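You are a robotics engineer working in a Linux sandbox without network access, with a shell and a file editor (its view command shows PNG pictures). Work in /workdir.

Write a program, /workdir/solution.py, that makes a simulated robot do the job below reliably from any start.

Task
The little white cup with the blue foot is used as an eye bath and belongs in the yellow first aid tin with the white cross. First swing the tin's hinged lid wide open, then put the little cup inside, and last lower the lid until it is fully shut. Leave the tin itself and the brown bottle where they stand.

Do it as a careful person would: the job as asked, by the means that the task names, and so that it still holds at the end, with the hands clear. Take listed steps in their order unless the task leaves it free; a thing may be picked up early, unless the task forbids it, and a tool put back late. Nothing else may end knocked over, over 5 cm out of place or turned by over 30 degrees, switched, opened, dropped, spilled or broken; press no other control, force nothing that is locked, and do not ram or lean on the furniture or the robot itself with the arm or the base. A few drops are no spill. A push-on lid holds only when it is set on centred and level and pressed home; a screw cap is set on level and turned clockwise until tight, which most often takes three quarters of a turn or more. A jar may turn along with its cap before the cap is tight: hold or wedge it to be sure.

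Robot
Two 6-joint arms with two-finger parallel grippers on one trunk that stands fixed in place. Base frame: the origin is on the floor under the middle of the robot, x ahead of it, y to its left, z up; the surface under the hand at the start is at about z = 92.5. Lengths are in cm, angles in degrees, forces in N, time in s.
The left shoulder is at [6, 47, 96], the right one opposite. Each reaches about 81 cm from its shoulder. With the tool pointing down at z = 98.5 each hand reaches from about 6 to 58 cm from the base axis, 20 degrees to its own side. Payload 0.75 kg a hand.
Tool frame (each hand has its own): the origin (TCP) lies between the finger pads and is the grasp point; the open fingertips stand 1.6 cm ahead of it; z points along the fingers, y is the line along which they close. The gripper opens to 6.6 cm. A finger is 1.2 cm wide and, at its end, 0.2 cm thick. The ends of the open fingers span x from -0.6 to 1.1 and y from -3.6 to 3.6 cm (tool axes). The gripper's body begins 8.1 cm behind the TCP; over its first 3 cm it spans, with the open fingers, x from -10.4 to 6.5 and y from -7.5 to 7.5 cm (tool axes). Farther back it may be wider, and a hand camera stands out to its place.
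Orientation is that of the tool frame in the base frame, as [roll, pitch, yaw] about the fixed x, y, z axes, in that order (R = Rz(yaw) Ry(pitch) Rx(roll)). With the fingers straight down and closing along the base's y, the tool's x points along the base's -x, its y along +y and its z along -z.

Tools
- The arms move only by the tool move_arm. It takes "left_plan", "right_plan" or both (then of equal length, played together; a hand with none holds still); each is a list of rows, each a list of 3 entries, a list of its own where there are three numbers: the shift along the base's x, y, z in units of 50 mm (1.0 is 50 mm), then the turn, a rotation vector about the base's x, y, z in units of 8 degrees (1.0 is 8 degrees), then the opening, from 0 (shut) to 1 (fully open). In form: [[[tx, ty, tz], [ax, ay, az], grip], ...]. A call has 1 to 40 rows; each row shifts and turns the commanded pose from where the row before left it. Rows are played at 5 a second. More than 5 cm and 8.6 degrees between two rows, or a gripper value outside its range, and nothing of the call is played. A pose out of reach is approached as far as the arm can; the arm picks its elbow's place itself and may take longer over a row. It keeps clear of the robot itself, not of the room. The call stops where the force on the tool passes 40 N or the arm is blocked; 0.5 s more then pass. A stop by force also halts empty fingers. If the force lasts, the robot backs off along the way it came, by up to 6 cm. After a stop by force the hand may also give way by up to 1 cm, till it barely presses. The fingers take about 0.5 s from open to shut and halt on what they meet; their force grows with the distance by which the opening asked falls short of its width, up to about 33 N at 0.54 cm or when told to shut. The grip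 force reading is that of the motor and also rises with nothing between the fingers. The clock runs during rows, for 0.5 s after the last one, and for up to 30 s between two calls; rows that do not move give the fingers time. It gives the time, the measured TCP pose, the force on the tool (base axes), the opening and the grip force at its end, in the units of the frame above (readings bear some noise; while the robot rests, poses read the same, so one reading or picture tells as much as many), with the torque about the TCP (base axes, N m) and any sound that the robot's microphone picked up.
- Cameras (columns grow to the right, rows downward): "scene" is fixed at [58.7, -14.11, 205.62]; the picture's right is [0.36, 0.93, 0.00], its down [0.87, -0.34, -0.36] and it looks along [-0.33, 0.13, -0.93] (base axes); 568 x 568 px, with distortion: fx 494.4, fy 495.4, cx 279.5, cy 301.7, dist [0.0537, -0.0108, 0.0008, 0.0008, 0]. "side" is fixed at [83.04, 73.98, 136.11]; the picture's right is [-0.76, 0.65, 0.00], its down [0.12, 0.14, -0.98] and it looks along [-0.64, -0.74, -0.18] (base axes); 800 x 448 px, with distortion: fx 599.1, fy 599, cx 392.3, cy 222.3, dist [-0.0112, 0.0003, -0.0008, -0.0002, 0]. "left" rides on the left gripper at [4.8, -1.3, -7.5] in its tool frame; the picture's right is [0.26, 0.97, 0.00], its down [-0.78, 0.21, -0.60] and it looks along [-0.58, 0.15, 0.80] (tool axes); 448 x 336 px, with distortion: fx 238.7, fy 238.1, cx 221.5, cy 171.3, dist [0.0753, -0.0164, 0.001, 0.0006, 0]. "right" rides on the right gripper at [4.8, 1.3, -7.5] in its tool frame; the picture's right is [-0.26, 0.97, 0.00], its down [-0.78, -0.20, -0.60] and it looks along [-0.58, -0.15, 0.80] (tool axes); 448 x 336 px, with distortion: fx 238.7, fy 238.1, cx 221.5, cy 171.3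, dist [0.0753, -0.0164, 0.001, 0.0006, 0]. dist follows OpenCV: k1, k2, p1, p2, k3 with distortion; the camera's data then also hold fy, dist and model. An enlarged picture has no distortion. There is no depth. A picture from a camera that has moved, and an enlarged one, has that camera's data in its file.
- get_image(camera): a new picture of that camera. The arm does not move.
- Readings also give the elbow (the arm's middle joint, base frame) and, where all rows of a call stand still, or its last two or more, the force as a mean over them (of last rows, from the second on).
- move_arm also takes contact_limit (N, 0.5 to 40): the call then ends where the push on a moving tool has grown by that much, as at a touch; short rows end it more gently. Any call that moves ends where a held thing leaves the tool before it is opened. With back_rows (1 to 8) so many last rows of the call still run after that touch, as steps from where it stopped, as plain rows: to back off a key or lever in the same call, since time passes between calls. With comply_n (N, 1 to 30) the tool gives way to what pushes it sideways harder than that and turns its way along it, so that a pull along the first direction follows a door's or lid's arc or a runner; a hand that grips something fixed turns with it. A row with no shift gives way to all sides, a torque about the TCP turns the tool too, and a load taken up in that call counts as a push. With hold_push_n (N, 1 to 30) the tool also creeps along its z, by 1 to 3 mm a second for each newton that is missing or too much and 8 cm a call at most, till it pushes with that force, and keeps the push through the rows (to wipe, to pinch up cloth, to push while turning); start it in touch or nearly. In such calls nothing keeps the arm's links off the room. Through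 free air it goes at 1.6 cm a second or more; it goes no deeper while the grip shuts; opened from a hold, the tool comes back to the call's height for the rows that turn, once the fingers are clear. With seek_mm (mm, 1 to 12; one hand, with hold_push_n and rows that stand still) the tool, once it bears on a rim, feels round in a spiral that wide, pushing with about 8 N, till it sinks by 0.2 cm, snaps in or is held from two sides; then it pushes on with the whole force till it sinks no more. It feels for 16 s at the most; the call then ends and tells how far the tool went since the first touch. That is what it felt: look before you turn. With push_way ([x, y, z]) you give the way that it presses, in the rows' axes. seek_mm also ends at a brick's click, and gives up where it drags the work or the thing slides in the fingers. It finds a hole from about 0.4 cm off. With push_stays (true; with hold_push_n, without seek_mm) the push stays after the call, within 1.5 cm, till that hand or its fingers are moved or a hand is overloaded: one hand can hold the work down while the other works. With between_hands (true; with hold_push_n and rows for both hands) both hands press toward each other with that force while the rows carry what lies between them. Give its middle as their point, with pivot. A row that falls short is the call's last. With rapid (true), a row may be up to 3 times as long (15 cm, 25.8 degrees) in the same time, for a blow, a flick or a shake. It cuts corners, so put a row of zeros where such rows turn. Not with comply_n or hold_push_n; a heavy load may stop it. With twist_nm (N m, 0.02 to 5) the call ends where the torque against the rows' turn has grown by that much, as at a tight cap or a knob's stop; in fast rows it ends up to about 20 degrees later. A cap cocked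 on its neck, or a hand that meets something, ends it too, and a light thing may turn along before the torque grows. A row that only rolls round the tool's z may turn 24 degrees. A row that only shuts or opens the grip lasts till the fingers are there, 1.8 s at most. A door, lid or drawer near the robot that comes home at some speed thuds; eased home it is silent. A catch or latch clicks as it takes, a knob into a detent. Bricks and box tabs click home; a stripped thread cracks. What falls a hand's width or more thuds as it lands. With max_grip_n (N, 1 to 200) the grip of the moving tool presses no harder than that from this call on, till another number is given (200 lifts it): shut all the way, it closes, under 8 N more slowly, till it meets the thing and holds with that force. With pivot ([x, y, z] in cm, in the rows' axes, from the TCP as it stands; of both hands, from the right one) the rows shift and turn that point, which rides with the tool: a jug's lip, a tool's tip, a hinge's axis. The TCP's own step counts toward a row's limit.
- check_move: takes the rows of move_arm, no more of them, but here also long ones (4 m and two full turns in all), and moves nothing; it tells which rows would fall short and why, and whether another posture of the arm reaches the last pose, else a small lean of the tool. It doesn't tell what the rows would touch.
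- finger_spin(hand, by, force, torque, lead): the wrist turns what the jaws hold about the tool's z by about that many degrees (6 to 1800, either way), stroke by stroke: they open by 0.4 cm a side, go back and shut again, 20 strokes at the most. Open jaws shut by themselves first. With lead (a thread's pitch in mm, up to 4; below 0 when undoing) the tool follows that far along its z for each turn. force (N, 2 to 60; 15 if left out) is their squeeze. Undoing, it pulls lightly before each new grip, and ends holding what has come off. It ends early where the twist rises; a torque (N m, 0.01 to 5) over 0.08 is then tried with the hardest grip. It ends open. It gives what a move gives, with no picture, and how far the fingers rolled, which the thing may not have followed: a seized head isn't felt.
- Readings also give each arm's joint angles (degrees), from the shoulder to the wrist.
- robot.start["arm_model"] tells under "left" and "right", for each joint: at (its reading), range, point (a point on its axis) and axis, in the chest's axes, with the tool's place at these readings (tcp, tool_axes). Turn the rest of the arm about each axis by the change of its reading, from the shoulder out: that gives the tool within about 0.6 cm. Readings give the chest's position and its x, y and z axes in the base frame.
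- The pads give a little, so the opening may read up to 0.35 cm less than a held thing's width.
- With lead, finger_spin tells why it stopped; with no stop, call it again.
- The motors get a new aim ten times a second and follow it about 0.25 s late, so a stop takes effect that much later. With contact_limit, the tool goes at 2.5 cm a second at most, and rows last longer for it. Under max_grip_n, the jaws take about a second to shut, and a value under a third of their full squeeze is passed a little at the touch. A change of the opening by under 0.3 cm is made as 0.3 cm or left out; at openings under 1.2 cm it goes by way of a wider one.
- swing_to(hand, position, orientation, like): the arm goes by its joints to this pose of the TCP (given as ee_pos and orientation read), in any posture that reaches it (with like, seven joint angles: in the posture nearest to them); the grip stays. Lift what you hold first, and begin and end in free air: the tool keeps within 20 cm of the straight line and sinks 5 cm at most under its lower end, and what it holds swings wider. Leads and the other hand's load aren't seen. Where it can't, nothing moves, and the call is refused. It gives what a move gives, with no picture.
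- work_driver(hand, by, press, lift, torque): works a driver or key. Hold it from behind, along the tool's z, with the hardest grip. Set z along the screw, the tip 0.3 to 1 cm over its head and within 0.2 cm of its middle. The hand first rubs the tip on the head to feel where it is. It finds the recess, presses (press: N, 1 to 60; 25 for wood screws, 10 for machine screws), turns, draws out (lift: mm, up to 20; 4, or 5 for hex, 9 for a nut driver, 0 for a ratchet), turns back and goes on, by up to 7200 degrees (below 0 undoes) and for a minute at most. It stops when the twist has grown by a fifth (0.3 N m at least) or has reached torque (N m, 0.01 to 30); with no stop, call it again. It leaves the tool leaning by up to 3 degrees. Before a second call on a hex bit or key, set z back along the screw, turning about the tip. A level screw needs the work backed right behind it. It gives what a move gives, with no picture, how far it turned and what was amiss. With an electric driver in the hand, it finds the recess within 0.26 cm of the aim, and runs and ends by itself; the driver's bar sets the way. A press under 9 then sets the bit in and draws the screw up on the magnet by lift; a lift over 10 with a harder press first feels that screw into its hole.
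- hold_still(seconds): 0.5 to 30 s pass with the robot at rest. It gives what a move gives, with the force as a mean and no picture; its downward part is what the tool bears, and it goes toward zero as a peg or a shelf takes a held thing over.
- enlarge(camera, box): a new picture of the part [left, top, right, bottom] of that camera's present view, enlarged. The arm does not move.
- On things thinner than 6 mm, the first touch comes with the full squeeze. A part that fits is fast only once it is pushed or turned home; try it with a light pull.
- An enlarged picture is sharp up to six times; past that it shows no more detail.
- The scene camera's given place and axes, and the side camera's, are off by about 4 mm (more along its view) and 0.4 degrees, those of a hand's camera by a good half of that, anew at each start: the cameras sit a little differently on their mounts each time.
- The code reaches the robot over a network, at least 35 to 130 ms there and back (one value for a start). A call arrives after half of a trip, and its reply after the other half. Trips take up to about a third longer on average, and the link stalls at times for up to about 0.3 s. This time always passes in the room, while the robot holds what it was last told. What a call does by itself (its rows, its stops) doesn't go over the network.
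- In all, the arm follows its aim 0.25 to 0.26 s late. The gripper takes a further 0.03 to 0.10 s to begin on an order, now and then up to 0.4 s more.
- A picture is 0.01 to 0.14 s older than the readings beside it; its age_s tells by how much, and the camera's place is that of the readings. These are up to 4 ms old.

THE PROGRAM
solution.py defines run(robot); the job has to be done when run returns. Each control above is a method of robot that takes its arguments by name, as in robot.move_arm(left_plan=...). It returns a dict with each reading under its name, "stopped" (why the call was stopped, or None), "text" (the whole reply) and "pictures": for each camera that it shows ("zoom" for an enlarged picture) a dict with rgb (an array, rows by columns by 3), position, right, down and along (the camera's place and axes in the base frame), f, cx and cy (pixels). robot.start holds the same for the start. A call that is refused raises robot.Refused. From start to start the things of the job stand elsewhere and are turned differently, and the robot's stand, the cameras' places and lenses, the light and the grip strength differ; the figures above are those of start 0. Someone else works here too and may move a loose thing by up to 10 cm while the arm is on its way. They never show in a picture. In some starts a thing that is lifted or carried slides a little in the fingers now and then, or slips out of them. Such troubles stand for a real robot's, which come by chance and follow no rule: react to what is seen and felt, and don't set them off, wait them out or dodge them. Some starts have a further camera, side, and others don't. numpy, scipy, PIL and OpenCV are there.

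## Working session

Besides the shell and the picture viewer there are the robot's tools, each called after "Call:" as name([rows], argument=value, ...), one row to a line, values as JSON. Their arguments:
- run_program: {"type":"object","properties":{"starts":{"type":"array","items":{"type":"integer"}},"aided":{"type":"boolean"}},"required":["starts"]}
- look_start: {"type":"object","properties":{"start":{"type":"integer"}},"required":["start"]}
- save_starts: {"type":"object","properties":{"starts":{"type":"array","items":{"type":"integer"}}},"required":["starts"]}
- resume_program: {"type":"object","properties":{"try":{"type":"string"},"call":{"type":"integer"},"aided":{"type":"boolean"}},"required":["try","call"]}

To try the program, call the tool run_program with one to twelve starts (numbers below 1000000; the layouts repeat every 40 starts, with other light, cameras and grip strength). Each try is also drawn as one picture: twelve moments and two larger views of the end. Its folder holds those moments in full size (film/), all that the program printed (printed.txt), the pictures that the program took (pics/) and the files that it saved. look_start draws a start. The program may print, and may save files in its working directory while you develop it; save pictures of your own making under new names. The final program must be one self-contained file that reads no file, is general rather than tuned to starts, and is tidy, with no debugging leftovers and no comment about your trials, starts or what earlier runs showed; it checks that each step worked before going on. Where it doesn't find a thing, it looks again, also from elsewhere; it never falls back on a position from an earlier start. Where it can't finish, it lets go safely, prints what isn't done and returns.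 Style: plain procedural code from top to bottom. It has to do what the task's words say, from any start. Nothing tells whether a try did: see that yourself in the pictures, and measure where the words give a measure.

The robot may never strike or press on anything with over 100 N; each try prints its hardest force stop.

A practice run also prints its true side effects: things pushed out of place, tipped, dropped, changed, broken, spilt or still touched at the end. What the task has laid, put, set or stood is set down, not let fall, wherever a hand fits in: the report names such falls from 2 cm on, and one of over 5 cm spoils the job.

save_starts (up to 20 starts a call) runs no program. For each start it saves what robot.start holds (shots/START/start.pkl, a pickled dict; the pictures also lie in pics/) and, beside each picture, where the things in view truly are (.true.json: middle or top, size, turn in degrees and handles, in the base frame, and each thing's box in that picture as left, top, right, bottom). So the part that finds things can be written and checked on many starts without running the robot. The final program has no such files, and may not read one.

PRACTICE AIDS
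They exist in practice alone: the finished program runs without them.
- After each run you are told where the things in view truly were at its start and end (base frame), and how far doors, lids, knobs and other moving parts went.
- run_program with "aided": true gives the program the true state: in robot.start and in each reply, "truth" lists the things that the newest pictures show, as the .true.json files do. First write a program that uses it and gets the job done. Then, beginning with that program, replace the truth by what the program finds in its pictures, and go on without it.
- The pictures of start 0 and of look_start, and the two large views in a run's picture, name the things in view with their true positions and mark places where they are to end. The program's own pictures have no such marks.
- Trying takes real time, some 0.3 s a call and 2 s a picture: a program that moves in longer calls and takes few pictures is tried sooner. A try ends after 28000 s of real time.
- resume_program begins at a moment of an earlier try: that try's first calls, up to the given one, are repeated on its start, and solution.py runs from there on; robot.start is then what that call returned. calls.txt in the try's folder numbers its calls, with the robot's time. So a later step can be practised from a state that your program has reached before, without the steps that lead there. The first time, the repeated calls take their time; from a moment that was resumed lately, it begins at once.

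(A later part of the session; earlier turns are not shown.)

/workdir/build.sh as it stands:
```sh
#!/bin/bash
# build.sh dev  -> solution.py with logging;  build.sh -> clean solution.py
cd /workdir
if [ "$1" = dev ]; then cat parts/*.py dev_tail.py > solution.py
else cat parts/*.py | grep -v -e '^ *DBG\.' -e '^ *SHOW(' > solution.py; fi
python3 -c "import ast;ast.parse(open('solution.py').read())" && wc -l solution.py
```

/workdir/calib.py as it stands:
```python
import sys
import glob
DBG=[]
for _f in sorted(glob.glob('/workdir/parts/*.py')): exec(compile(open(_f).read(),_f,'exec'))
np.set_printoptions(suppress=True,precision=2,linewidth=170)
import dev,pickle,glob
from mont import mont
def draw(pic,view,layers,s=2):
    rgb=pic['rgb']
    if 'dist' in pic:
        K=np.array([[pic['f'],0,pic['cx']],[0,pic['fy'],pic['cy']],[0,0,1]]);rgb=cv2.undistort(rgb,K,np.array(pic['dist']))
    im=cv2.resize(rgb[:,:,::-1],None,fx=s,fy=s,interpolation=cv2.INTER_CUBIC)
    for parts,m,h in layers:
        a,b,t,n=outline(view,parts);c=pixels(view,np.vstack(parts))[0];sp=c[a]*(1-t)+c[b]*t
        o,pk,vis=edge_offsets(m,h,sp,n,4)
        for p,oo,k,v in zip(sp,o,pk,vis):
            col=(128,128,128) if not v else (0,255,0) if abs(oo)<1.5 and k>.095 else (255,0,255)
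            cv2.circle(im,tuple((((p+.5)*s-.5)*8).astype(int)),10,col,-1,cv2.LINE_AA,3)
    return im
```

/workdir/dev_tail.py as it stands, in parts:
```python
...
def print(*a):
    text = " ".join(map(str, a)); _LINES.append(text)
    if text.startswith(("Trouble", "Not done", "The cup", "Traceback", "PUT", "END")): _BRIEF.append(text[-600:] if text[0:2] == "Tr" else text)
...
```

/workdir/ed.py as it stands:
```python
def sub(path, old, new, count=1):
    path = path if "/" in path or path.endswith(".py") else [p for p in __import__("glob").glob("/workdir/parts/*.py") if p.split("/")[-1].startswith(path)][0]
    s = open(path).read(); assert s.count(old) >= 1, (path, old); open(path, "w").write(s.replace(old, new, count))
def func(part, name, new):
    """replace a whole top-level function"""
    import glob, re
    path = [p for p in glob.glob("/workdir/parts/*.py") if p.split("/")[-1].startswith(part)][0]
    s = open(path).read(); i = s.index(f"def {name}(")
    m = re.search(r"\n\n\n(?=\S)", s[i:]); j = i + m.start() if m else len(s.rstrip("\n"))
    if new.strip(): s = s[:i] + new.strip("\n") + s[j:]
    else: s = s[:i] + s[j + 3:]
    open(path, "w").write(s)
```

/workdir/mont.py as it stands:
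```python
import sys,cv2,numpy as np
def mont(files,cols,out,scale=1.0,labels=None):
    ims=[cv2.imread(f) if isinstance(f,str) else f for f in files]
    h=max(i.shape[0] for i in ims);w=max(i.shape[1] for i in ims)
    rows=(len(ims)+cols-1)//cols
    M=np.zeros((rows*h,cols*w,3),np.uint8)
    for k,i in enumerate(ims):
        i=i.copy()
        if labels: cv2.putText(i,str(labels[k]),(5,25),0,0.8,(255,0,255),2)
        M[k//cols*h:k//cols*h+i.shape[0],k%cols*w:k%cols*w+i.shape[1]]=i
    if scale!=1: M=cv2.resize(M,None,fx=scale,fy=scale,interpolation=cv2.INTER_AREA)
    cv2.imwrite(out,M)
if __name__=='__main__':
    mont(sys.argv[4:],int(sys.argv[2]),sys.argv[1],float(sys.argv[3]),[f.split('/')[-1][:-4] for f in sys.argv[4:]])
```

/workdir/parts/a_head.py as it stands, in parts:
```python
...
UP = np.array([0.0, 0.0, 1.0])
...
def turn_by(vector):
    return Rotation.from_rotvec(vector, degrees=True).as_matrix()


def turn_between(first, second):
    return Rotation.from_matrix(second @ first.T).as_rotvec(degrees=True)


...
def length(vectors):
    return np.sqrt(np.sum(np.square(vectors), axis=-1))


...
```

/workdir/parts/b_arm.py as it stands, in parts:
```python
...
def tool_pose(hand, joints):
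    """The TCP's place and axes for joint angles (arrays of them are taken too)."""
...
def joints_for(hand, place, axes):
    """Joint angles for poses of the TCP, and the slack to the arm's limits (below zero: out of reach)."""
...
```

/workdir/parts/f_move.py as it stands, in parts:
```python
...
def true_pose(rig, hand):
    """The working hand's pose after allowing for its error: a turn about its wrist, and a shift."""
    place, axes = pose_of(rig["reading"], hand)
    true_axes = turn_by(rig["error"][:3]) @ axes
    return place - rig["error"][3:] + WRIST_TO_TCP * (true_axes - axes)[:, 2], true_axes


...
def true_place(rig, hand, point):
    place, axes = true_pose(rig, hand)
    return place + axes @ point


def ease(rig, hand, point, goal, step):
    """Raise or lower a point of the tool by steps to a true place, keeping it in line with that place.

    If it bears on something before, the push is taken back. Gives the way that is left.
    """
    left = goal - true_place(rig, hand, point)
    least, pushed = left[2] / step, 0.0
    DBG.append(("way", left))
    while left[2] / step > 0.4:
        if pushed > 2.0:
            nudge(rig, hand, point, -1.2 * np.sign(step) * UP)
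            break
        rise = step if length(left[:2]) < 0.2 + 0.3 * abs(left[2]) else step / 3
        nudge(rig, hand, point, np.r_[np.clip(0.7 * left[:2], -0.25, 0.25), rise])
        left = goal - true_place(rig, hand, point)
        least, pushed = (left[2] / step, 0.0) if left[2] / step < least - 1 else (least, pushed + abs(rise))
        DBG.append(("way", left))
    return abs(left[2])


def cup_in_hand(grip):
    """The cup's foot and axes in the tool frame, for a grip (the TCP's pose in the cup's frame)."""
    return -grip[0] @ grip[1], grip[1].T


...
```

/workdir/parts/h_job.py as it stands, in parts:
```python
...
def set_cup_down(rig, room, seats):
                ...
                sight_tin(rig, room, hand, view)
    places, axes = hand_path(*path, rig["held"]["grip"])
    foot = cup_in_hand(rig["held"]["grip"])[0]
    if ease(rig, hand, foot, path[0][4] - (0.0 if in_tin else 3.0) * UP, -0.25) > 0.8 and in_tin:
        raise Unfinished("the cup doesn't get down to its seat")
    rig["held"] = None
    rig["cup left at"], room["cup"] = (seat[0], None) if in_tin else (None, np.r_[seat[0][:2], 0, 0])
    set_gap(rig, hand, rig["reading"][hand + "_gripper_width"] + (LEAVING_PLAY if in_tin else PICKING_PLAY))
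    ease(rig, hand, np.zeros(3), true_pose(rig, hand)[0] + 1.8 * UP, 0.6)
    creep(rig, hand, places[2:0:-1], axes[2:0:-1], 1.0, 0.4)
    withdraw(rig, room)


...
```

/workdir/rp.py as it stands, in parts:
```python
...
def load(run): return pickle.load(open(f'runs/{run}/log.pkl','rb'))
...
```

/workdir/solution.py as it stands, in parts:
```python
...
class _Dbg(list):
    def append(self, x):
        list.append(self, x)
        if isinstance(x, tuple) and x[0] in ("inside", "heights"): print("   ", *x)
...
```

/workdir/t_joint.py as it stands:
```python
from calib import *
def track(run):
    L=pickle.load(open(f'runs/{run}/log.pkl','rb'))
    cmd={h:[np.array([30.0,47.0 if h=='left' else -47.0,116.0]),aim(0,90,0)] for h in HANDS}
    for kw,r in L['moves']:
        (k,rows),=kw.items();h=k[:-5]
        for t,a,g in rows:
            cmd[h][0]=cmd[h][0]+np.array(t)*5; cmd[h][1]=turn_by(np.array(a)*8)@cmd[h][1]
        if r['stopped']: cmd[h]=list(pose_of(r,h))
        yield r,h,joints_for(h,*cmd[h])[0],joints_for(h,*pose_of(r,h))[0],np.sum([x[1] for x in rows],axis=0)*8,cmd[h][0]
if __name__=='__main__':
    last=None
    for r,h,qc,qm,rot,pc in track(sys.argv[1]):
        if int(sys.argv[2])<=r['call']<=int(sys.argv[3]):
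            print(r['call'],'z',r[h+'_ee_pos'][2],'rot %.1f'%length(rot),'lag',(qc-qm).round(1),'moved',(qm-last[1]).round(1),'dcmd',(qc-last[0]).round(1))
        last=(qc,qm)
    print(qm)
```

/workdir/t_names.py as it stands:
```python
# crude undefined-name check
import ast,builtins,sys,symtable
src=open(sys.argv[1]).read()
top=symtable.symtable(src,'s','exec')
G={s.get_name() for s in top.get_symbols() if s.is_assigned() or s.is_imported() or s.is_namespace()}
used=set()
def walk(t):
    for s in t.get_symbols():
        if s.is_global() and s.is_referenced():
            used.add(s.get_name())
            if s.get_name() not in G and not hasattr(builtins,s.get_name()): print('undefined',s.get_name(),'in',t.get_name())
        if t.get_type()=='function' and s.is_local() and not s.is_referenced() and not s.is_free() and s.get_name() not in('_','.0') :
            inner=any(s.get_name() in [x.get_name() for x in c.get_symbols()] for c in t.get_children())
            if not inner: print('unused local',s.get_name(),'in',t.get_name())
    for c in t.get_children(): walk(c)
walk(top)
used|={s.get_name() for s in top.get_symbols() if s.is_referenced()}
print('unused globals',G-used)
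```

```bash
cd /workdir && export OMP_NUM_THREADS=1 && python3 - <<'E'
from ed import *
sub("h","true_pose(rig, hand)[0] + 1.8 * UP, 0.6)","true_pose(rig, hand)[0] + 1.3 * (places[3] - places[4]), 0.6)")
E
cat > t_ease.py <<'E'
# play-model robot: test ease() from logged set-down poses
from t_joint import *
import calib
LO=np.array([-.3,-3.2,-1.0,-.6,-1.0,-.8]); HI=np.array([.3,.4,1.2,.6,.3,.8])
rnd=np.random.default_rng(0)
class Rob:
    def __init__(s,h,qc,qm): s.h=h; s.cmd=list(tool_pose(h,qc)); s.q=qm.copy(); s.n=0; s.qc=qc
    def read(s):
        p,A=tool_pose(s.h,s.q); return {s.h+'_ee_pos':p,s.h+'_orientation':Rotation.from_matrix(A).as_euler('xyz',degrees=True),'stopped':None,s.h+'_gripper_width':1}
    def move_arm(s,**kw):
        (k,rows),=kw.items(); s.n+=1; noise=rnd.normal(size=6)*[.03,.1,.2,.2,.2,.2]
        for t,a,g in rows:
            s.cmd=[s.cmd[0]+np.array(t)*5,turn_by(np.array(a)*8)@s.cmd[1]]
            s.qc=joints_for(s.h,*s.cmd)[0]; s.q=np.clip(s.q,s.qc+noise-HI,s.qc+noise-LO)
        return s.read()
res=[]
for run in sorted(glob.glob('runs/02[02]_start*')+glob.glob('runs/019_start*')):
    run=run[5:]; L=pickle.load(open(f'runs/{run}/log.pkl','rb'))
    fs=L['fits']; T=list(track(run))
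    for f,g in zip(fs,fs[1:]):
        if f['state'] and 'set_cup_down' in f['state'][2] and f['state'][0]['held'] and not (g['state'][0]['held']):
            r,h,qc,qm,_,_=[t for t in T if t[0]['call']<f['call']][-1]
            rig=f['state'][0]; rob=Rob(h,qc,qm); rig['robot']=rob; rig['reading']=rob.read()
            foot=cup_in_hand(rig['held']['grip'])[0]; A0=true_pose(rig,h)[1]
            goal=true_place(rig,h,foot)+np.r_[rnd.normal(size=2)*.3,-1.4]; DBG.clear()
            left=ease(rig,h,foot,goal,-.25); W=np.array([d[1] for d in DBG])
            tilt=length(turn_between(A0,true_pose(rig,h)[1])); n=rob.n
            DBG.clear(); ease(rig,h,np.zeros(3),true_pose(rig,h)[0]+1.8*UP,.6); U=np.array([d[1] for d in DBG])
            print(run,'q',qm.round(0),'calls',n,'end',W[-1],'xy0 %.2f'%length(W[0,:2]),'maxstep %.2f'%np.diff(W[:,2]).max(),'rise %.2f'%(-np.diff(W[:,2]).min()),'turn %.1f'%tilt,'| up',rob.n-n,'xy max %.2f'%length(U[:,:2]).max())
E
python3 t_ease.py
```

```text
019_start40 q [ 46.  41.  32.  39.  96. -75.] calls 8 end [0.26 0.1  0.34] xy0 0.05 maxstep 0.56 rise 0.04 turn 1.7 | up 4 xy max 0.24
019_start41 q [-42.  26.  60.  30.  67. 111.] calls 7 end [ 0.11 -0.14  0.04] xy0 0.68 maxstep 0.68 rise 0.22 turn 1.4 | up 4 xy max 0.20
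019_start42 q [ 59.  42.  37.  16.  57. 139.] calls 7 end [-0.13 -0.12 -0.06] xy0 0.16 maxstep 0.69 rise 0.26 turn 0.6 | up 6 xy max 0.16
019_start46 q [-14.  32.  47. -35.  93.  87.] calls 10 end [ 0.02 -0.05  0.25] xy0 0.28 maxstep 0.40 rise -0.00 turn 1.3 | up 5 xy max 0.15
019_start51 q [45. 12. 92. -0. 42. 15.] calls 7 end [ 0.02  0.03 -0.04] xy0 0.31 maxstep 0.37 rise 0.10 turn 1.1 | up 5 xy max 0.34
019_start51 q [  20.   26.   78.   45.   95. -104.] calls 5 end [ 0.08  0.02 -0.09] xy0 0.32 maxstep 0.32 rise -0.16 turn 0.4 | up 5 xy max 0.43
019_start51 q [ 33.  35.  62.  47.  88. -90.] calls 8 end [-0.05 -0.06  0.08] xy0 0.16 maxstep 0.44 rise -0.03 turn 1.2 | up 6 xy max 0.42
019_start54 q [62. 28. 73. -4. 33. -6.] calls 10 end [0.16 0.05 0.1 ] xy0 0.49 maxstep 0.52 rise 0.10 turn 0.8 | up 5 xy max 0.30
019_start54 q [-21.  31.  47. -29.  89.  75.] calls 9 end [ 0.02 -0.16 -0.08] xy0 0.21 maxstep 0.48 rise 0.00 turn 1.3 | up 5 xy max 0.06
019_start63 q [-62.  18.  89.  48.  51. -63.] calls 11 end [-0.04  0.05 -0.  ] xy0 0.62 maxstep 0.37 rise 0.05 turn 2.9 | up 6 xy max 0.52
019_start63 q [ -6.  33.  48. -38.  98.  91.] calls 7 end [-0.09 -0.1   0.08] xy0 0.34 maxstep 0.46 rise 0.02 turn 1.0 | up 5 xy max 0.08
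019_start65 q [-21.  20.  93. -57.  56. -87.] calls 9 end [ 0.07 -0.11  0.14] xy0 0.47 maxstep 0.56 rise 0.14 turn 0.9 | up 5 xy max 0.59
019_start65 q [ -52.   22.   62.   -5.   70. -143.] calls 8 end [ 0.1  -0.22 -0.05] xy0 0.71 maxstep 0.44 rise 0.00 turn 1.7 | up 5 xy max 0.17
019_start69 q [  54.   26.   70.  -18.   72. -121.] calls 11 end [0.02 0.13 0.03] xy0 0.97 maxstep 0.39 rise 0.06 turn 1.6 | up 5 xy max 0.31
019_start69 q [-38.  42.  31.  -6.  69.   4.] calls 13 end [ 0.06 -0.02  0.28] xy0 0.77 maxstep 0.43 rise 0.22 turn 0.5 | up 5 xy max 0.08
019_start70 q [  75.   38.   57.  -38.   66. -112.] calls 8 end [0.14 0.07 0.26] xy0 0.39 maxstep 0.43 rise 0.04 turn 0.9 | up 5 xy max 0.33
019_start70 q [ -43.   32.   49.  -24.   65. -142.] calls 10 end [ 0.11 -0.06  0.07] xy0 0.41 maxstep 0.58 rise 0.02 turn 1.2 | up 6 xy max 0.24
019_start75 q [  56.   23.   73.   -1.   84. -135.] calls 7 end [0.11 0.18 0.24] xy0 0.10 maxstep 0.52 rise 0.00 turn 0.2 | up 4 xy max 0.31
019_start75 q [-34.  41.  35. -37.  88.  69.] calls 10 end [-0.12 -0.13 -0.03] xy0 0.45 maxstep 0.50 rise 0.01 turn 1.5 | up 5 xy max 0.20
019_start77 q [ -40.   20.   68.   -6.   55. -161.] calls 7 end [ 0.05 -0.05  0.2 ] xy0 0.39 maxstep 0.59 rise 0.00 turn 0.9 | up 4 xy max 0.15
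020_start123 q [-58.  -5. 101.  37.  76. -84.] calls 9 end [-0.01 -0.09  0.09] xy0 0.25 maxstep 0.48 rise -0.00 turn 1.1 | up 5 xy max 0.48
020_start124 q [ 56.  30.  54.   7.  59. 149.] calls 7 end [ 0.11  0.13 -0.1 ] xy0 0.14 maxstep 0.64 rise 0.17 turn 0.4 | up 5 xy max 0.07
020_start125 q [ 41.  35.  43.  37.  88. -69.] calls 10 end [-0.04  0.1  -0.06] xy0 0.30 maxstep 0.46 rise -0.00 turn 1.3 | up 5 xy max 0.15
020_start130 q [ 55.  33.  49.  13.  66. 138.] calls 7 end [-0.02  0.02  0.18] xy0 0.50 maxstep 0.49 rise 0.08 turn 0.4 | up 5 xy max 0.15
020_start132 q [ 48.  39.  37.  -1.  67. 161.] calls 6 end [ 0.18  0.19 -0.03] xy0 0.29 maxstep 0.50 rise 0.22 turn 1.6 | up 4 xy max 0.13
020_start135 q [-12.  25.  58. -32.  90.  78.] calls 7 end [-0.12 -0.15 -0.01] xy0 0.23 maxstep 0.41 rise -0.00 turn 1.0 | up 5 xy max 0.14
020_start136 q [-19.  12.  80. -36. 109. 121.] calls 8 end [ 0.06 -0.02 -0.09] xy0 0.19 maxstep 0.31 rise -0.02 turn 0.8 | up 5 xy max 0.18
020_start137 q [39. 28. 56. 32. 83. 93.] calls 9 end [-0.03 -0.05  0.15] xy0 0.30 maxstep 0.43 rise 0.02 turn 0.1 | up 5 xy max 0.19
020_start138 q [ 31.   8. 105.  55.  49. -93.] calls 5 end [ 0.07 -0.06  0.11] xy0 0.55 maxstep 1.08 rise -0.02 turn 1.4 | up 5 xy max 0.46
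020_start138 q [50. 42. 34.  3. 59. -0.] calls 10 end [0.1  0.09 0.49] xy0 0.65 maxstep 0.96 rise 0.31 turn 1.9 | up 5 xy max 0.17
020_start140 q [  56.   32.   58.   -1.   86. -158.] calls 7 end [-0.15 -0.07 -0.09] xy0 0.28 maxstep 0.44 rise 0.00 turn 0.3 | up 5 xy max 0.37
020_start140 q [-50.  20.  62.  12.  95.  30.] calls 8 end [ 0.13 -0.24 -0.04] xy0 0.42 maxstep 0.42 rise 0.00 turn 1.9 | up 5 xy max 0.16
022_start129 q [ 52.  46.  31.  -0.  55. 163.] calls 9 end [0.11 0.1  0.14] xy0 0.37 maxstep 0.50 rise 0.32 turn 0.4 | up 4 xy max 0.14
022_start133 q [ 34.  44.  34.  58.  96. -84.] calls 9 end [0.1  0.11 0.03] xy0 0.38 maxstep 0.54 rise 0.01 turn 1.7 | up 5 xy max 0.14
022_start142 q [ 42.  23.  60.  10.  82. 123.] calls 8 end [-0.18 -0.03 -0.06] xy0 0.08 maxstep 0.39 rise -0.00 turn 0.5 | up 5 xy max 0.24
022_start146 q [  54.   30.   62.   -3.   78. -158.] calls 7 end [0.12 0.13 0.3 ] xy0 0.53 maxstep 0.53 rise 0.01 turn 1.5 | up 4 xy max 0.32
022_start146 q [-52.  20.  67.  32.  79.  85.] calls 11 end [-0.03  0.02  0.01] xy0 0.20 maxstep 0.35 rise 0.04 turn 0.4 | up 5 xy max 0.28
022_start147 q [55. 37. 39.  3. 70.  2.] calls 12 end [0.23 0.15 0.14] xy0 0.38 maxstep 0.48 rise 0.19 turn 1.0 | up 5 xy max 0.12
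022_start148 q [  63.   33.   46.  -11.   67. -147.] calls 10 end [ 0.03 -0.15 -0.08] xy0 0.55 maxstep 0.43 rise 0.12 turn 0.7 | up 5 xy max 0.18
022_start151 q [ 53.  18.  80.   0.  83. -54.] calls 9 end [0.05 0.08 0.01] xy0 0.20 maxstep 0.49 rise -0.00 turn 0.3 | up 5 xy max 0.50
022_start151 q [-47.  33.  47.  32.  88.  90.] calls 10 end [ 0.04 -0.16 -0.1 ] xy0 0.38 maxstep 0.44 rise 0.08 turn 0.8 | up 5 xy max 0.10
022_start152 q [ 61.  33.  46. -33.  78.  62.] calls 7 end [ 0.12  0.21 -0.09] xy0 0.53 maxstep 0.66 rise 0.07 turn 0.4 | up 5 xy max 0.16
022_start154 q [ 47.  45.  27.  23.  72. -26.] calls 14 end [-0.05  0.01  0.16] xy0 0.22 maxstep 0.61 rise 0.71 turn 1.9 | up 5 xy max 0.06
022_start158 q [  56.   38.   42.  -31.   66. -120.] calls 6 end [0.06 0.03 0.06] xy0 0.10 maxstep 0.38 rise 0.10 turn 1.0 | up 5 xy max 0.17
022_start159 q [ 78.  47.  47. -51.  54.  67.] calls 9 end [-0.03 -0.01  0.02] xy0 0.19 maxstep 0.64 rise 0.06 turn 1.6 | up 5 xy max 0.34
022_start159 q [ -47.   26.   60.  -22.   63. -125.] calls 7 end [ 0.02 -0.07 -0.  ] xy0 0.38 maxstep 0.66 rise 0.17 turn 1.1 | up 5 xy max 0.22
022_start51 q [ 75.  44.  35. -50.  77.  63.] calls 5 end [-0.06 -0.   -0.06] xy0 0.50 maxstep 0.54 rise 0.05 turn 1.0 | up 5 xy max 0.15
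```

```bash
cd /workdir && export OMP_NUM_THREADS=1 && python3 - <<'E'
from ed import *
sub("f",'''    DBG.append(("way", left))
    while''','''    DBG.append(("ways", [left]))
    while''')
sub("f",'''        DBG.append(("way", left))
    return abs''','''        DBG.append(("ways", DBG.pop()[1] + [left]))
    DBG.append(("heights", -np.array(DBG[-1][1])[:, 2], "xy", length(np.array(DBG[-1][1])[:, :2])))
    return abs''')
E
./build.sh dev && python3 t_names.py solution.py | grep -v "unused local"; python3 t_fake.py 13 2>&1 | tail -6
```

```text
1734 solution.py
unused globals {'functools', 'turned_shape', 'ROLL_RADIUS'}
[39.03  3.48 34.57] [ 33.   -15.56  -2.9    0.  ] [ 33.4 -15.1  95.1] 27.0 46 1.3384864330291748
open 44 9.898388624191284 98.0
pick 64 55.59524059295654
put 98 69.57496619224548 min x [ 25.93 -16.32 106.18]
shut 156 76.77487349510193
done 160
```

Call:
run_program(starts=[253,279,266,278,251,274,276,240,248,258,263,273], aided=true)

```text
start 253: the program ran to its end; ended at 330 s after 226 calls; force stops 0; side effects: none; picture: runs/023_start253/film.png
truly, at the start (base frame, cm): first aid tin lid middle [39.7, 4.2, 107.8], turned to -0.0 degrees (shut 0.0, open 100.0); egg cup middle [33.4, -15.1, 95.1], turned 146.0 degrees; first aid tin middle [39.6, 4.1, 99.5], turned 125.0 degrees; medicine bottle middle [44.3, -20.0, 101.0], turned -90.0 degrees; toaster lever middle [71.0, -38.9, 104.7], slid to -0.0 (shut 0.0, open 7.2); glass carafe middle [70.0, -60.0, 106.0], turned -90.0 degrees
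truly, at the end (base frame, cm): first aid tin lid middle [39.7, 4.1, 107.8], turned to -0.0 degrees (shut 0.0, open 100.0); egg cup middle [39.8, 3.7, 102.5], turned 89.0 degrees; first aid tin middle [39.5, 4.0, 99.5], turned 125.0 degrees; medicine bottle middle [44.3, -20.0, 101.0], turned -90.0 degrees; bandage roll middle [35.6, 9.8, 96.4]; toaster lever middle [71.0, -38.9, 104.7], slid to -0.0 (shut 0.0, open 7.2); glass carafe middle [70.0, -60.0, 106.0], turned -90.0 degrees
truly, parts that move: first aid tin lid turns from 0 (shut) to 100 (open) degrees: -0 at the start, -0 to 98.2 on the way, -0 at the end; toaster lever slides from 0 (shut) to 72 (open) mm: -0 at the start, -0 to -0 on the way, -0 at the end; dishwasher start button slides from 0 (shut) to 2 (open) mm: -0 at the start, -0 to -0 on the way, -0 at the end
PUT left w0.6 p44 s-13 c0.1 cup z 102.6 tilt 2 off [ 0.1 -0.1] roll tilts [None, None, None] -> cup z 102.5 tilt 1 off [ 0.2 -0.3] roll tilts [None, None, None]
The cup is in the tin and the lid is shut.
END t=329.8 calls 226 cpu 84

start 279: the program ran to its end; ended at 653 s after 452 calls; force stops 0; side effects: none; picture: runs/023_start279/film.png
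truly, at the start (base frame, cm): first aid tin lid middle [43.4, -0.4, 107.8], turned to -0.0 degrees (shut 0.0, open 100.0); egg cup middle [38.0, -31.5, 95.1], turned -90.0 degrees; first aid tin middle [43.3, -0.5, 99.5], turned 136.0 degrees; medicine bottle middle [52.0, -34.5, 101.0], turned -90.0 degrees; glass carafe middle [70.0, -55.0, 106.0], turned -90.0 degrees; toaster cancel button middle [68.0, -42.5, 96.1], slid to -0.0 (shut 0.0, open 0.2); toaster lever middle [71.0, -33.9, 104.7], slid to -0.0 (shut 0.0, open 7.2)
truly, at the end (base frame, cm): first aid tin lid middle [43.2, -0.6, 107.8], turned to -0.0 degrees (shut 0.0, open 100.0); egg cup middle [43.2, -1.3, 102.5], turned -17.0 degrees; first aid tin middle [43.1, -0.7, 99.5], turned 137.0 degrees; medicine bottle middle [52.0, -34.5, 101.0], turned -90.0 degrees; glass carafe middle [70.0, -55.0, 106.0], turned -90.0 degrees; toaster cancel button middle [68.0, -42.5, 96.1], slid to -0.0 (shut 0.0, open 0.2); toaster lever middle [71.0, -33.9, 104.7], slid to -0.0 (shut 0.0, open 7.2)
truly, parts that move: first aid tin lid turns from 0 (shut) to 100 (open) degrees: -0 at the start, -0 to 99.6 on the way, -0 at the end; toaster cancel button slides from 0 (shut) to 2 (open) mm: -0 at the start, -0 to -0 on the way, -0 at the end; toaster lever slides from 0 (shut) to 72 (open) mm: -0 at the start, -0 to -0 on the way, -0 at the end
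PUT right w4.7 p35 s-0 c1.7 cup z 95.2 tilt 3 off [-5.1 11.7] roll tilts [None, None, None] -> cup z 95.1 tilt 0 off [-5.  11.7] roll tilts [None, None, None]
PUT left w0.6 p121 s13 c0.1 cup z 102.6 tilt 6 off [ 0.  -0.3] roll tilts [None, None, None] -> cup z 102.5 tilt 1 off [ 0.  -0.5] roll tilts [None, None, None]
The cup is in the tin and the lid is shut.
END t=653.0 calls 452 cpu 129

start 266: the program ran to its end; ended at 491 s after 310 calls; force stops 0; side effects: none; picture: runs/023_start266/film.png
truly, at the start (base frame, cm): first aid tin lid middle [47.1, 12.8, 107.8], turned to -0.0 degrees (shut 0.0, open 100.0); egg cup middle [35.3, -26.9, 95.1], turned 109.0 degrees; first aid tin middle [47.2, 12.9, 99.5], turned -22.0 degrees; medicine bottle middle [57.0, -25.3, 101.0], turned -90.0 degrees
truly, at the end (base frame, cm): first aid tin lid middle [47.1, 13.1, 107.8], turned to -0.0 degrees (shut 0.0, open 100.0); egg cup middle [47.5, 13.4, 102.5], turned 9.0 degrees; first aid tin middle [47.1, 13.2, 99.5], turned -23.0 degrees; bandage roll middle [40.7, 15.9, 96.4]; medicine bottle middle [57.0, -25.3, 101.0], turned -90.0 degrees; bandage roll middle [47.2, 13.2, 96.4]
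truly, parts that move: first aid tin lid turns from 0 (shut) to 100 (open) degrees: -0 at the start, -0 to 97.4 on the way, -0 at the end; dishwasher program dial turns from 0 (shut) to 240 (open) degrees: 0 at the start, 0 to 0 on the way, 0 at the end
PUT right w4.7 p90 s-0 c0.9 cup z 95.2 tilt 2 off [-11.7 -21.9] roll tilts [None, None, None] -> cup z 95.1 tilt 0 off [-11.7 -21.8] roll tilts [None, None, None]
Trouble: the cup isn't where it was seen
PUT left w0.6 p49 s13 c0.0 cup z 102.6 tilt 1 off [0.2 0.2] roll tilts [None, None, None] -> cup z 102.5 tilt 1 off [0.4 0.3] roll tilts [None, None, None]
The cup is in the tin and the lid is shut.
END t=490.7 calls 310 cpu 125

start 278: the program ran to its end; ended at 303 s after 225 calls; force stops 0; side effects: none; picture: runs/023_start278/film.png
truly, at the start (base frame, cm): first aid tin lid middle [48.7, 2.1, 107.8], turned to -0.0 degrees (shut 0.0, open 100.0); egg cup middle [47.2, -28.0, 95.1], turned -81.0 degrees; first aid tin middle [48.8, 2.0, 99.5], turned -126.0 degrees; medicine bottle middle [62.0, -35.6, 101.0], turned -90.0 degrees
truly, at the end (base frame, cm): first aid tin lid middle [49.1, 1.7, 107.8], turned to -0.0 degrees (shut 0.0, open 100.0); egg cup middle [49.7, 2.0, 102.5], turned -19.0 degrees; first aid tin middle [49.2, 1.6, 99.5], turned -126.0 degrees; medicine bottle middle [62.0, -35.6, 101.0], turned -90.0 degrees
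truly, parts that move: first aid tin lid turns from 0 (shut) to 100 (open) degrees: -0 at the start, -0 to 99.1 on the way, -0 at the end; dishwasher program dial turns from 0 (shut) to 240 (open) degrees: 0 at the start, 0 to 0 on the way, 0 at the end; toaster lever slides from 0 (shut) to 72 (open) mm: -0 at the start, -0 to -0 on the way, -0 at the end
PUT right w0.6 p131 s13 c0.2 cup z 102.5 tilt 3 off [0.4 0.3] roll tilts [None, None, None] -> cup z 102.5 tilt 1 off [0.5 0.4] roll tilts [None, None, None]
The cup is in the tin and the lid is shut.
END t=302.7 calls 225 cpu 60

start 251: the program ran to its end; ended at 303 s after 224 calls; force stops 0; side effects: none; picture: runs/023_start251/film.png
truly, at the start (base frame, cm): first aid tin lid middle [42.6, 12.7, 107.8], turned to -0.0 degrees (shut 0.0, open 100.0); egg cup middle [45.7, -13.6, 95.1], turned -177.0 degrees; first aid tin middle [42.7, 12.6, 99.5], turned -158.0 degrees; dishwasher start button middle [35.0, -27.7, 78.6], slid to -0.0 (shut 0.0, open 0.2)
truly, at the end (base frame, cm): first aid tin lid middle [42.8, 12.5, 107.8], turned to -0.0 degrees (shut 0.0, open 100.0); egg cup middle [36.6, 9.8, 102.5], turned -172.0 degrees; first aid tin middle [42.8, 12.3, 99.5], turned -158.0 degrees; bandage roll middle [42.8, 12.3, 96.4]; dishwasher start button middle [35.0, -27.7, 78.6], slid to -0.0 (shut 0.0, open 0.2); bandage roll middle [49.3, 15.0, 96.4]; bandage roll middle [36.3, 9.7, 96.4]
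truly, parts that move: first aid tin lid turns from 0 (shut) to 100 (open) degrees: -0 at the start, -0 to 99.6 on the way, -0 at the end; dishwasher start button slides from 0 (shut) to 2 (open) mm: -0 at the start, -0 to -0 on the way, -0 at the end; dishwasher program dial turns from 0 (shut) to 240 (open) degrees: 0 at the start, 0 to 0 on the way, 0 at the end
PUT right w0.6 p40 s-3 c5.5 cup z 103.5 tilt 5 off [0.  0.2] roll tilts [None, None, None] -> cup z 102.5 tilt 1 off [0.2 0.1] roll tilts [None, None, None]
The cup is in the tin and the lid is shut.
END t=303.3 calls 224 cpu 77

start 274: the program ran to its end; ended at 322 s after 236 calls; force stops 3, the hardest at 40 N; side effects: none; picture: runs/023_start274/film.png
truly, at the start (base frame, cm): first aid tin lid middle [50.3, 6.1, 107.8], turned to -0.0 degrees (shut 0.0, open 100.0); egg cup middle [44.8, -15.8, 95.1], turned 29.0 degrees; first aid tin middle [50.3, 6.2, 99.5], turned -2.0 degrees
truly, at the end (base frame, cm): first aid tin lid middle [50.2, 6.3, 107.8], turned to -0.0 degrees (shut 0.0, open 100.0); egg cup middle [50.9, 6.0, 102.5], turned 109.0 degrees; first aid tin middle [50.3, 6.4, 99.5], turned -3.0 degrees
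truly, parts that move: first aid tin lid turns from 0 (shut) to 100 (open) degrees: -0 at the start, -0 to 100 on the way, -0 at the end; toaster lever slides from 0 (shut) to 72 (open) mm: -0 at the start, -0 to -0 on the way, -0 at the end
PUT right w0.6 p131 s-13 c1.4 cup z 102.7 tilt 6 off [ 0.2 -0.2] roll tilts [None, None, None] -> cup z 102.5 tilt 1 off [ 0.4 -0.4] roll tilts [None, None, None]
The cup is in the tin and the lid is shut.
END t=322.4 calls 236 cpu 72

start 276: the program ran to its end; ended at 308 s after 217 calls; force stops 0; side effects: none; picture: runs/023_start276/film.png
truly, at the start (base frame, cm): first aid tin lid middle [38.4, -8.4, 107.8], turned to -0.0 degrees (shut 0.0, open 100.0); egg cup middle [43.0, -33.0, 95.1], turned -90.0 degrees; first aid tin middle [38.5, -8.5, 99.5], turned -112.0 degrees; medicine bottle middle [57.0, -36.0, 101.0], turned -90.0 degrees
truly, at the end (base frame, cm): first aid tin lid middle [38.7, -8.7, 107.8], turned to -0.0 degrees (shut 0.0, open 100.0); egg cup middle [38.6, -8.5, 102.5], turned -144.0 degrees; first aid tin middle [38.8, -8.7, 99.5], turned -112.0 degrees; medicine bottle middle [57.0, -36.0, 101.0], turned -90.0 degrees; bandage roll middle [36.2, -15.2, 96.4]; bandage roll middle [38.8, -8.7, 96.4]
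truly, parts that move: first aid tin lid turns from 0 (shut) to 100 (open) degrees: -0 at the start, -0 to 98.7 on the way, -0 at the end; dishwasher program dial turns from 0 (shut) to 240 (open) degrees: 0 at the start, 0 to 0 on the way, 0 at the end; dishwasher start button slides from 0 (shut) to 2 (open) mm: -0 at the start, -0 to -0 on the way, -0 at the end; toaster lever slides from 0 (shut) to 72 (open) mm: -0 at the start, -0 to -0 on the way, -0 at the end
PUT right w4.7 p105 s-0 c0.1 cup z 102.7 tilt 1 off [-0.2  0.2] roll tilts [None, None, None] -> cup z 102.5 tilt 1 off [-0.2  0.2] roll tilts [None, None, None]
The cup is in the tin and the lid is shut.
END t=307.9 calls 217 cpu 61

start 240: the program ran to its end; ended at 341 s after 224 calls; force stops 0; side effects: none; picture: runs/023_start240/film.png
truly, at the start (base frame, cm): first aid tin lid middle [34.3, 10.1, 107.8], turned to -0.0 degrees (shut 0.0, open 100.0); egg cup middle [51.6, -8.5, 95.1], turned 112.0 degrees; first aid tin middle [34.2, 10.1, 99.5], turned 107.0 degrees; toaster lever middle [71.0, -38.9, 104.7], slid to -0.0 (shut 0.0, open 7.2); medicine bottle middle [59.8, -20.0, 101.0], turned -90.0 degrees; glass carafe middle [70.0, -60.0, 106.0], turned -90.0 degrees
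truly, at the end (base frame, cm): first aid tin lid middle [34.3, 10.2, 107.8], turned to -0.0 degrees (shut 0.0, open 100.0); egg cup middle [36.3, 3.6, 102.5], turned -156.0 degrees; first aid tin middle [34.2, 10.1, 99.5], turned 107.0 degrees; bandage roll middle [32.1, 16.8, 96.4]; bandage roll middle [34.2, 10.1, 96.4]; toaster lever middle [71.0, -38.9, 104.7], slid to -0.0 (shut 0.0, open 7.2); medicine bottle middle [59.8, -20.0, 101.0], turned -90.0 degrees; glass carafe middle [70.0, -60.0, 106.0], turned -90.0 degrees
truly, parts that move: first aid tin lid turns from 0 (shut) to 100 (open) degrees: -0 at the start, -0 to 100 on the way, -0 at the end; toaster lever slides from 0 (shut) to 72 (open) mm: -0 at the start, -0 to -0 on the way, -0 at the end; dishwasher program dial turns from 0 (shut) to 240 (open) degrees: 0 at the start, 0 to 0 on the way, 0 at the end
PUT right w0.6 p45 s3 c3.6 cup z 102.6 tilt 4 off [0.2 0.2] roll tilts [None, None, None] -> cup z 102.5 tilt 1 off [0.1 0.2] roll tilts [None, None, None]
The cup is in the tin and the lid is shut.
END t=341.2 calls 224 cpu 74

start 248: the program ran to its end; ended at 440 s after 294 calls; force stops 0; side effects: none; picture: runs/023_start248/film.png
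truly, at the start (base frame, cm): first aid tin lid middle [52.9, 3.1, 107.8], turned to -0.0 degrees (shut 0.0, open 100.0); egg cup middle [36.7, -18.9, 95.1], turned -64.0 degrees; first aid tin middle [52.8, 3.1, 99.5], turned 85.0 degrees; medicine bottle middle [57.0, -23.3, 101.0], turned -90.0 degrees
truly, at the end (base frame, cm): first aid tin lid middle [52.2, 3.1, 107.8], turned to -0.0 degrees (shut 0.0, open 100.0); egg cup middle [51.9, -3.6, 102.5], turned -28.0 degrees; first aid tin middle [52.1, 3.1, 99.5], turned 88.0 degrees; medicine bottle middle [57.0, -23.3, 101.0], turned -90.0 degrees
truly, parts that move: first aid tin lid turns from 0 (shut) to 100 (open) degrees: -0 at the start, -0 to 97.8 on the way, -0 at the end; toaster lever slides from 0 (shut) to 72 (open) mm: -0 at the start, -0 to -0 on the way, -0 at the end
Trouble: the cup isn't where it was seen
PUT right w0.6 p40 s3 c4.5 cup z 103.1 tilt 5 off [ 0.3 -0.1] roll tilts [None, None, None] -> cup z 102.5 tilt 1 off [0.1 0.3] roll tilts [None, None, None]
The cup is in the tin and the lid is shut.
END t=439.7 calls 294 cpu 108

start 258: the program ran to its end; ended at 322 s after 231 calls; force stops 2, the hardest at 40 N; side effects: none; picture: runs/023_start258/film.png
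truly, at the start (base frame, cm): first aid tin lid middle [56.7, 6.7, 107.8], turned to -0.0 degrees (shut 0.0, open 100.0); egg cup middle [61.2, -17.4, 95.1], turned -89.0 degrees; first aid tin middle [56.6, 6.8, 99.5], turned 26.0 degrees; toaster lever middle [71.0, -43.9, 104.7], slid to -0.0 (shut 0.0, open 7.2); medicine bottle middle [63.6, -25.0, 101.0], turned -90.0 degrees; toaster middle [71.0, -40.8, 101.5], turned 0.0 degrees
truly, at the end (base frame, cm): first aid tin lid middle [56.4, 7.0, 107.8], turned to -0.0 degrees (shut 0.0, open 100.0); egg cup middle [50.0, 4.1, 102.5], turned -37.0 degrees; first aid tin middle [56.4, 7.1, 99.5], turned 24.0 degrees; toaster lever middle [71.0, -43.9, 104.7], slid to -0.0 (shut 0.0, open 7.2); medicine bottle middle [63.6, -25.0, 101.0], turned -90.0 degrees; toaster middle [71.0, -40.8, 101.5], turned 0.0 degrees
truly, parts that move: first aid tin lid turns from 0 (shut) to 100 (open) degrees: -0 at the start, -0 to 99.6 on the way, -0 at the end; toaster lever slides from 0 (shut) to 72 (open) mm: -0 at the start, -0 to -0 on the way, -0 at the end; kitchen light switch turns from 0 (shut) to 90 (open) degrees: 0 at the start, 0 to 0 on the way, 0 at the end; toaster browning dial turns from 0 (shut) to 250 (open) degrees: 100 at the start, 100 to 100 on the way, 100 at the end
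PUT right w0.6 p40 s3 c2.8 cup z 102.8 tilt 5 off [ 0.4 -0.2] roll tilts [None, None, None] -> cup z 102.5 tilt 1 off [ 0.  -0.2] roll tilts [None, None, None]
The cup is in the tin and the lid is shut.
END t=321.8 calls 231 cpu 70

start 263: the program ran to its end; ended at 343 s after 250 calls; force stops 0; side effects: none; picture: runs/023_start263/film.png
truly, at the start (base frame, cm): first aid tin lid middle [59.8, 22.3, 107.8], turned to -0.0 degrees (shut 0.0, open 100.0); egg cup middle [46.3, -10.4, 95.1], turned 79.0 degrees; first aid tin middle [59.7, 22.3, 99.5], turned 103.0 degrees
truly, at the end (base frame, cm): first aid tin lid middle [58.7, 22.2, 107.8], turned to -0.0 degrees (shut 0.0, open 100.0); egg cup middle [56.8, 28.2, 102.5], turned 46.0 degrees; first aid tin middle [58.5, 22.1, 99.5], turned 108.0 degrees; bandage roll middle [56.4, 28.8, 96.4]; bandage roll middle [58.5, 22.1, 96.4]
truly, parts that move: first aid tin lid turns from 0 (shut) to 100 (open) degrees: -0 at the start, -0 to 97.2 on the way, -0 at the end; toaster lever slides from 0 (shut) to 72 (open) mm: -0 at the start, -0 to -0 on the way, -0 at the end
PUT left w0.6 p40 s-3 c3.0 cup z 102.7 tilt 6 off [ 0.3 -0.6] roll tilts [None, None, None] -> cup z 102.5 tilt 2 off [ 0.3 -0.5] roll tilts [None, None, None]
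The cup is in the tin and the lid is shut.
END t=343.4 calls 250 cpu 70

start 273: the program ran to its end; ended at 346 s after 247 calls; force stops 0; side effects: none; picture: runs/023_start273/film.png
truly, at the start (base frame, cm): first aid tin lid middle [54.5, 2.0, 107.8], turned to -0.0 degrees (shut 0.0, open 100.0); egg cup middle [51.3, -30.8, 95.1], turned 140.0 degrees; first aid tin middle [54.4, 2.1, 99.5], turned 58.0 degrees; medicine bottle middle [63.0, -30.0, 101.0], turned -90.0 degrees
truly, at the end (base frame, cm): first aid tin lid middle [54.2, 2.1, 107.8], turned to -0.0 degrees (shut 0.0, open 100.0); egg cup middle [50.3, -3.5, 102.5], turned -131.0 degrees; first aid tin middle [54.0, 2.2, 99.5], turned 57.0 degrees; medicine bottle middle [63.0, -30.0, 101.0], turned -90.0 degrees
truly, parts that move: first aid tin lid turns from 0 (shut) to 100 (open) degrees: -0 at the start, -0 to 98 on the way, -0 at the end
PUT right w0.6 p45 s3 c2.3 cup z 102.7 tilt 4 off [0.2 0.3] roll tilts [None, None, None] -> cup z 102.5 tilt 1 off [0.1 0.2] roll tilts [None, None, None]
The cup is in the tin and the lid is shut.
END t=346.0 calls 247 cpu 75
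```

```bash
cd /workdir && ls runs | tail -13 | tr '\n' ' ' && echo && grep -H "heights" runs/023_start*/log.txt | sed 's/runs.023_start//; s/log.txt: *heights//' | tr -s ' ' | cut -c1-230; grep -c thud runs/023_start*/log.txt | tr '\n' ' '
```

```text
022_start51 023_start240 023_start248 023_start251 023_start253 023_start258 023_start263 023_start266 023_start273 023_start274 023_start276 023_start278 023_start279 
240/ [ 1.77 2.06 2.14 2.16 1.77 1.41 0.95 0.85 0.77 0.82 0.67 0.14 0.11 -0.34] xy [0.47 0.43 0.2 0.01 0.05 0.05 0.08 0.18 0.13 0.11 0.07 0.08 0.08 0.07]
240/ [-1.81 -1.25 -0.77 0.01] xy [0.15 0.09 0.07 0.07]
240/ [5. 4.75 4.61 4.26 3.99 3.88 3.61 3.45 3.36 3.35 3.34 3.33 3.33 3.31 3.32 3.31 3.31 3.29 3.28] xy [0. 0.03 0.1 0.05 0.08 0.02 0.03 0.07 0.04 0.03 0.03 0.04 0.03 0.03 0.03 0.02 0.02 0.03 0.03]
248/ [ 1.3 1.22 1.66 1.42 1.13 0.43 0.3 0.3 -0.16] xy [0.24 0.25 0.15 0.13 0.02 0.06 0.09 0.13 0.19]
248/ [-1.81 -1.52 -0.32 -0.3 0.52] xy [0.14 0.11 0.19 0.12 0.11]
248/ [5. 4.78 4.77 4.4 4.11 3.99 4. 4. 3.98 3.98 3.98 3.97 3.99 3.97] xy [0. 0.13 0.17 0.08 0.06 0.08 0.05 0.05 0.06 0.06 0.06 0.07 0.06 0.08]
251/ [ 1.25 0.98 0.45 -0.01] xy [0.17 0.06 0.14 0.19]
251/ [-1.81 -1.14 -0.3 -0.23] xy [0.12 0.16 0.14 0.17]
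251/ [5. 4.99 4.83 4.52 4.35 4.12 4.11 4.13 4.12 4.12 4.11 4.12 4.12 4.12 4.12] xy [0. 0.05 0.11 0.04 0.07 0.17 0.16 0.15 0.03 0.12 0.1 0.12 0.14 0.09 0.08]
253/ [1.45 1.31 1.15 0.8 0.57 0.41 0.13 0.04] xy [0.08 0.05 0.04 0.08 0.07 0.11 0.1 0.02]
253/ [-1.82 -1.34 -0.66 0.1 ] xy [0.07 0.07 0.07 0.07]
253/ [5. 4.87 4.61 4.27 4.14 3.95 3.93 3.93 3.91 3.91 3.91 3.92 3.91 3.9 3.91] xy [0. 0.27 0.27 0.21 0.12 0.03 0.17 0.08 0.07 0.06 0.06 0.04 0.04 0.03 0.02]
258/ [ 1.38 0.83 0.68 0.15 -0.15] xy [0.16 0.1 0.01 0.12 0.07]
258/ [-1.82 -1.53 -0.86 -0.43 -0.37 0.66] xy [0.08 0.01 0.03 0.17 0.1 0.11]
258/ [5. 4.82 4.27 4.15 4.01 3.96 3.97 3.96 3.97 3.96 3.95 3.94 3.94 3.93] xy [0. 0.08 0.05 0.06 0.09 0.2 0.19 0.16 0.15 0.15 0.06 0.05 0.06 0.06]
263/ [1.24 1.26 1.18 1.07 0.71 0.48 0.49 0.14 0.15 0.08] xy [0.26 0.18 0.12 0.15 0.12 0.04 0.07 0.1 0.09 0.05]
263/ [-1.82 -1.64 -1.32 -0.72 0. ] xy [0.06 0.03 0.11 0.05 0.05]
263/ [5. 4.78 4.44 3.82 3.8 3.47 3.42 3.23 3.23 3.23 3.23 3.23 3.23 3.22 3.22] xy [0. 0.14 0.07 0.04 0.04 0.04 0.03 0.14 0.14 0.11 0.1 0.06 0.04 0.04 0.03]
266/ [4.57 4.28 4.1 3.77 3.51 3.12 3.12 2.84 2.84 2.85 2.86 2.87 2.88 2.86 2.86 2.87 2.86] xy [0.09 0.03 0.04 0.04 0.05 0.13 0.13 0.16 0.17 0.13 0.09 0.09 0.07 0.08 0.07 0.04 0.02]
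266/ [-1.82 -1.25 -1. -0.34 0.47] xy [0. 0.08 0.01 0.11 0.05]
266/ [1.44 1.46 1.35 1.19 0.79 0.31 0.33 0.24 0.26 0.04] xy [0.23 0.12 0.1 0.11 0.05 0.04 0.02 0.08 0.03 0.05]
266/ [-1.82 -1.66 -1.12 -0.33 0.39] xy [0. 0.07 0.07 0.03 0.03]
266/ [5. 4.92 4.62 4.43 4.19 3.89 3.74 3.75 3.74 3.74 3.75 3.74 3.75 3.72 3.72] xy [0. 0.13 0.13 0.14 0.05 0.07 0.07 0.07 0.06 0.06 0.04 0.04 0.03 0.03 0.01]
273/ [ 1.75 1.57 1.53 1.41 1.12 0.85 0.19 -0.11] xy [0.15 0.14 0.1 0.05 0.09 0.11 0.07 0.05]
273/ [-1.82 -1.14 -0.15] xy [0.07 0.2 0.12]
273/ [5. 4.98 4.76 4.32 4.21 4.2 4.18 4.17 4.19 4.19 4.2 4.19 4.19] xy [0. 0.03 0.09 0.06 0.07 0.14 0.26 0.15 0.1 0.05 0.17 0.11 0.09]
274/ [1.74 1.49 1.53 1.12 0.93 0.4 0.02] xy [0.17 0.16 0.13 0.09 0.09 0.06 0.02]
274/ [-1.81 -0.66 -0.6 0.01] xy [0.1 0.08 0.06 0.05]
274/ [5. 4.31 4.02 3.93 3.42 3.38 3.37 3.39 3.37 3.37 3.37 3.36 3.36 3.36] xy [0. 0.11 0.06 0. 0.01 0.07 0.08 0.03 0.03 0.03 0.01 0.02 0.01 0.01]
276/ [1.28 1.23 0.7 0.6 0.37 0.07] xy [0.12 0.06 0.06 0.1 0.07 0.06]
276/ [-1.82 -1.67 -0.61 -0.11] xy [0.07 0.11 0.11 0.05]
276/ [5. 4.79 4.59 4.41 4.09 3.92 3.78 3.77 3.77 3.75 3.74 3.72 3.72 3.72 3.71 3.68] xy [0. 0.04 0.04 0.07 0.08 0.12 0.04 0.1 0.11 0.02 0.09 0.06 0.05 0.18 0.08 0.09]
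278/ [1.2 0.59 0.45 0. ] xy [0.23 0.1 0.06 0.07]
278/ [-1.81 -1.55 -0.82 -0.5 0.58] xy [0.11 0.05 0.06 0.07 0.09]
278/ [5. 4.74 4.5 4.44 3.89 3.66 3.63 3.64 3.66 3.67 3.68 3.71 3.71 3.71 3.72 3.74] xy [0. 0.03 0.04 0.09 0.04 0.02 0.03 0.06 0.08 0.08 0.14 0.02 0.02 0.07 0.12 0.06]
279/ [4.64 4.28 3.83 3.14 3. 2.76 2.68 2.67 2.67 2.65 2.65 2.65 2.65 2.64 2.58] xy [0.04 0.06 0.1 0.03 0.02 0.06 0.23 0.25 0.23 0.15 0.11 0.05 0.03 0.02 0.17]
279/ [-1.81 -1.65 -0.86 -0.37 -0.05] xy [0.09 0.11 0.04 0.11 0.04]
279/ [ 1.57 1.21 0.87 -0.02] xy [0.08 0.12 0.14 0.06]
279/ [-1.82 -1.3 -0.45 0.12] xy [0.08 0.09 0.1 0.05]
279/ [5. 4.98 4.55 4.42 4.21 4.06 4.06 4.05 4.05 4.04 4.05 4.05 4.05 4.05] xy [0. 0.2 0.09 0.07 0.08 0.07 0.14 0.11 0.1 0.09 0.05 0.12 0.18 0.17]
279/ [5. 4.58 4.64 4.43 4.23 3.76 3.66 3.53 3.52 3.53 3.52 3.54 3.55 3.54 3.53] xy [0. 0.16 0.11 0.03 0.06 0.07 0.11 0.04 0.05 0.04 0.05 0.08 0.08 0.06 0.02]
279/ [5. 5.05 5.11 5.1 5.15 4.47 4.41 4.13 4.01 4. 4.01 4. 3.99 4. 3.99 3.99 3.99] xy [0. 0.03 0.08 0.11 0.08 0.03 0.11 0.07 0.05 0.06 0.07 0.05 0.03 0.04 0.03 0.03 0.02]
279/ [5. 4.99 5.01 4.82 4.38 3.99 3.98 3.76 3.63 3.63 3.63 3.63 3.63 3.61 3.62 3.62 3.61 3.62] xy [0. 0.02 0.1 0.09 0.07 0.02 0.08 0.04 0.02 0.01 0.01 0.01 0.02 0.09 0.08 0.08 0.08 0.08]
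runs/023_start240/log.txt:0 runs/023_start248/log.txt:0 runs/023_start251/log.txt:1 runs/023_start253/log.txt:1 runs/023_start258/log.txt:1 runs/023_start263/log.txt:0 runs/023_start266/log.txt:0 runs/023_start273/log.txt:0 runs/023_start274/log.txt:0 runs/023_start276/log.txt:0 runs/023_start278/log.txt:1 runs/023_start279/log.txt:0 
```

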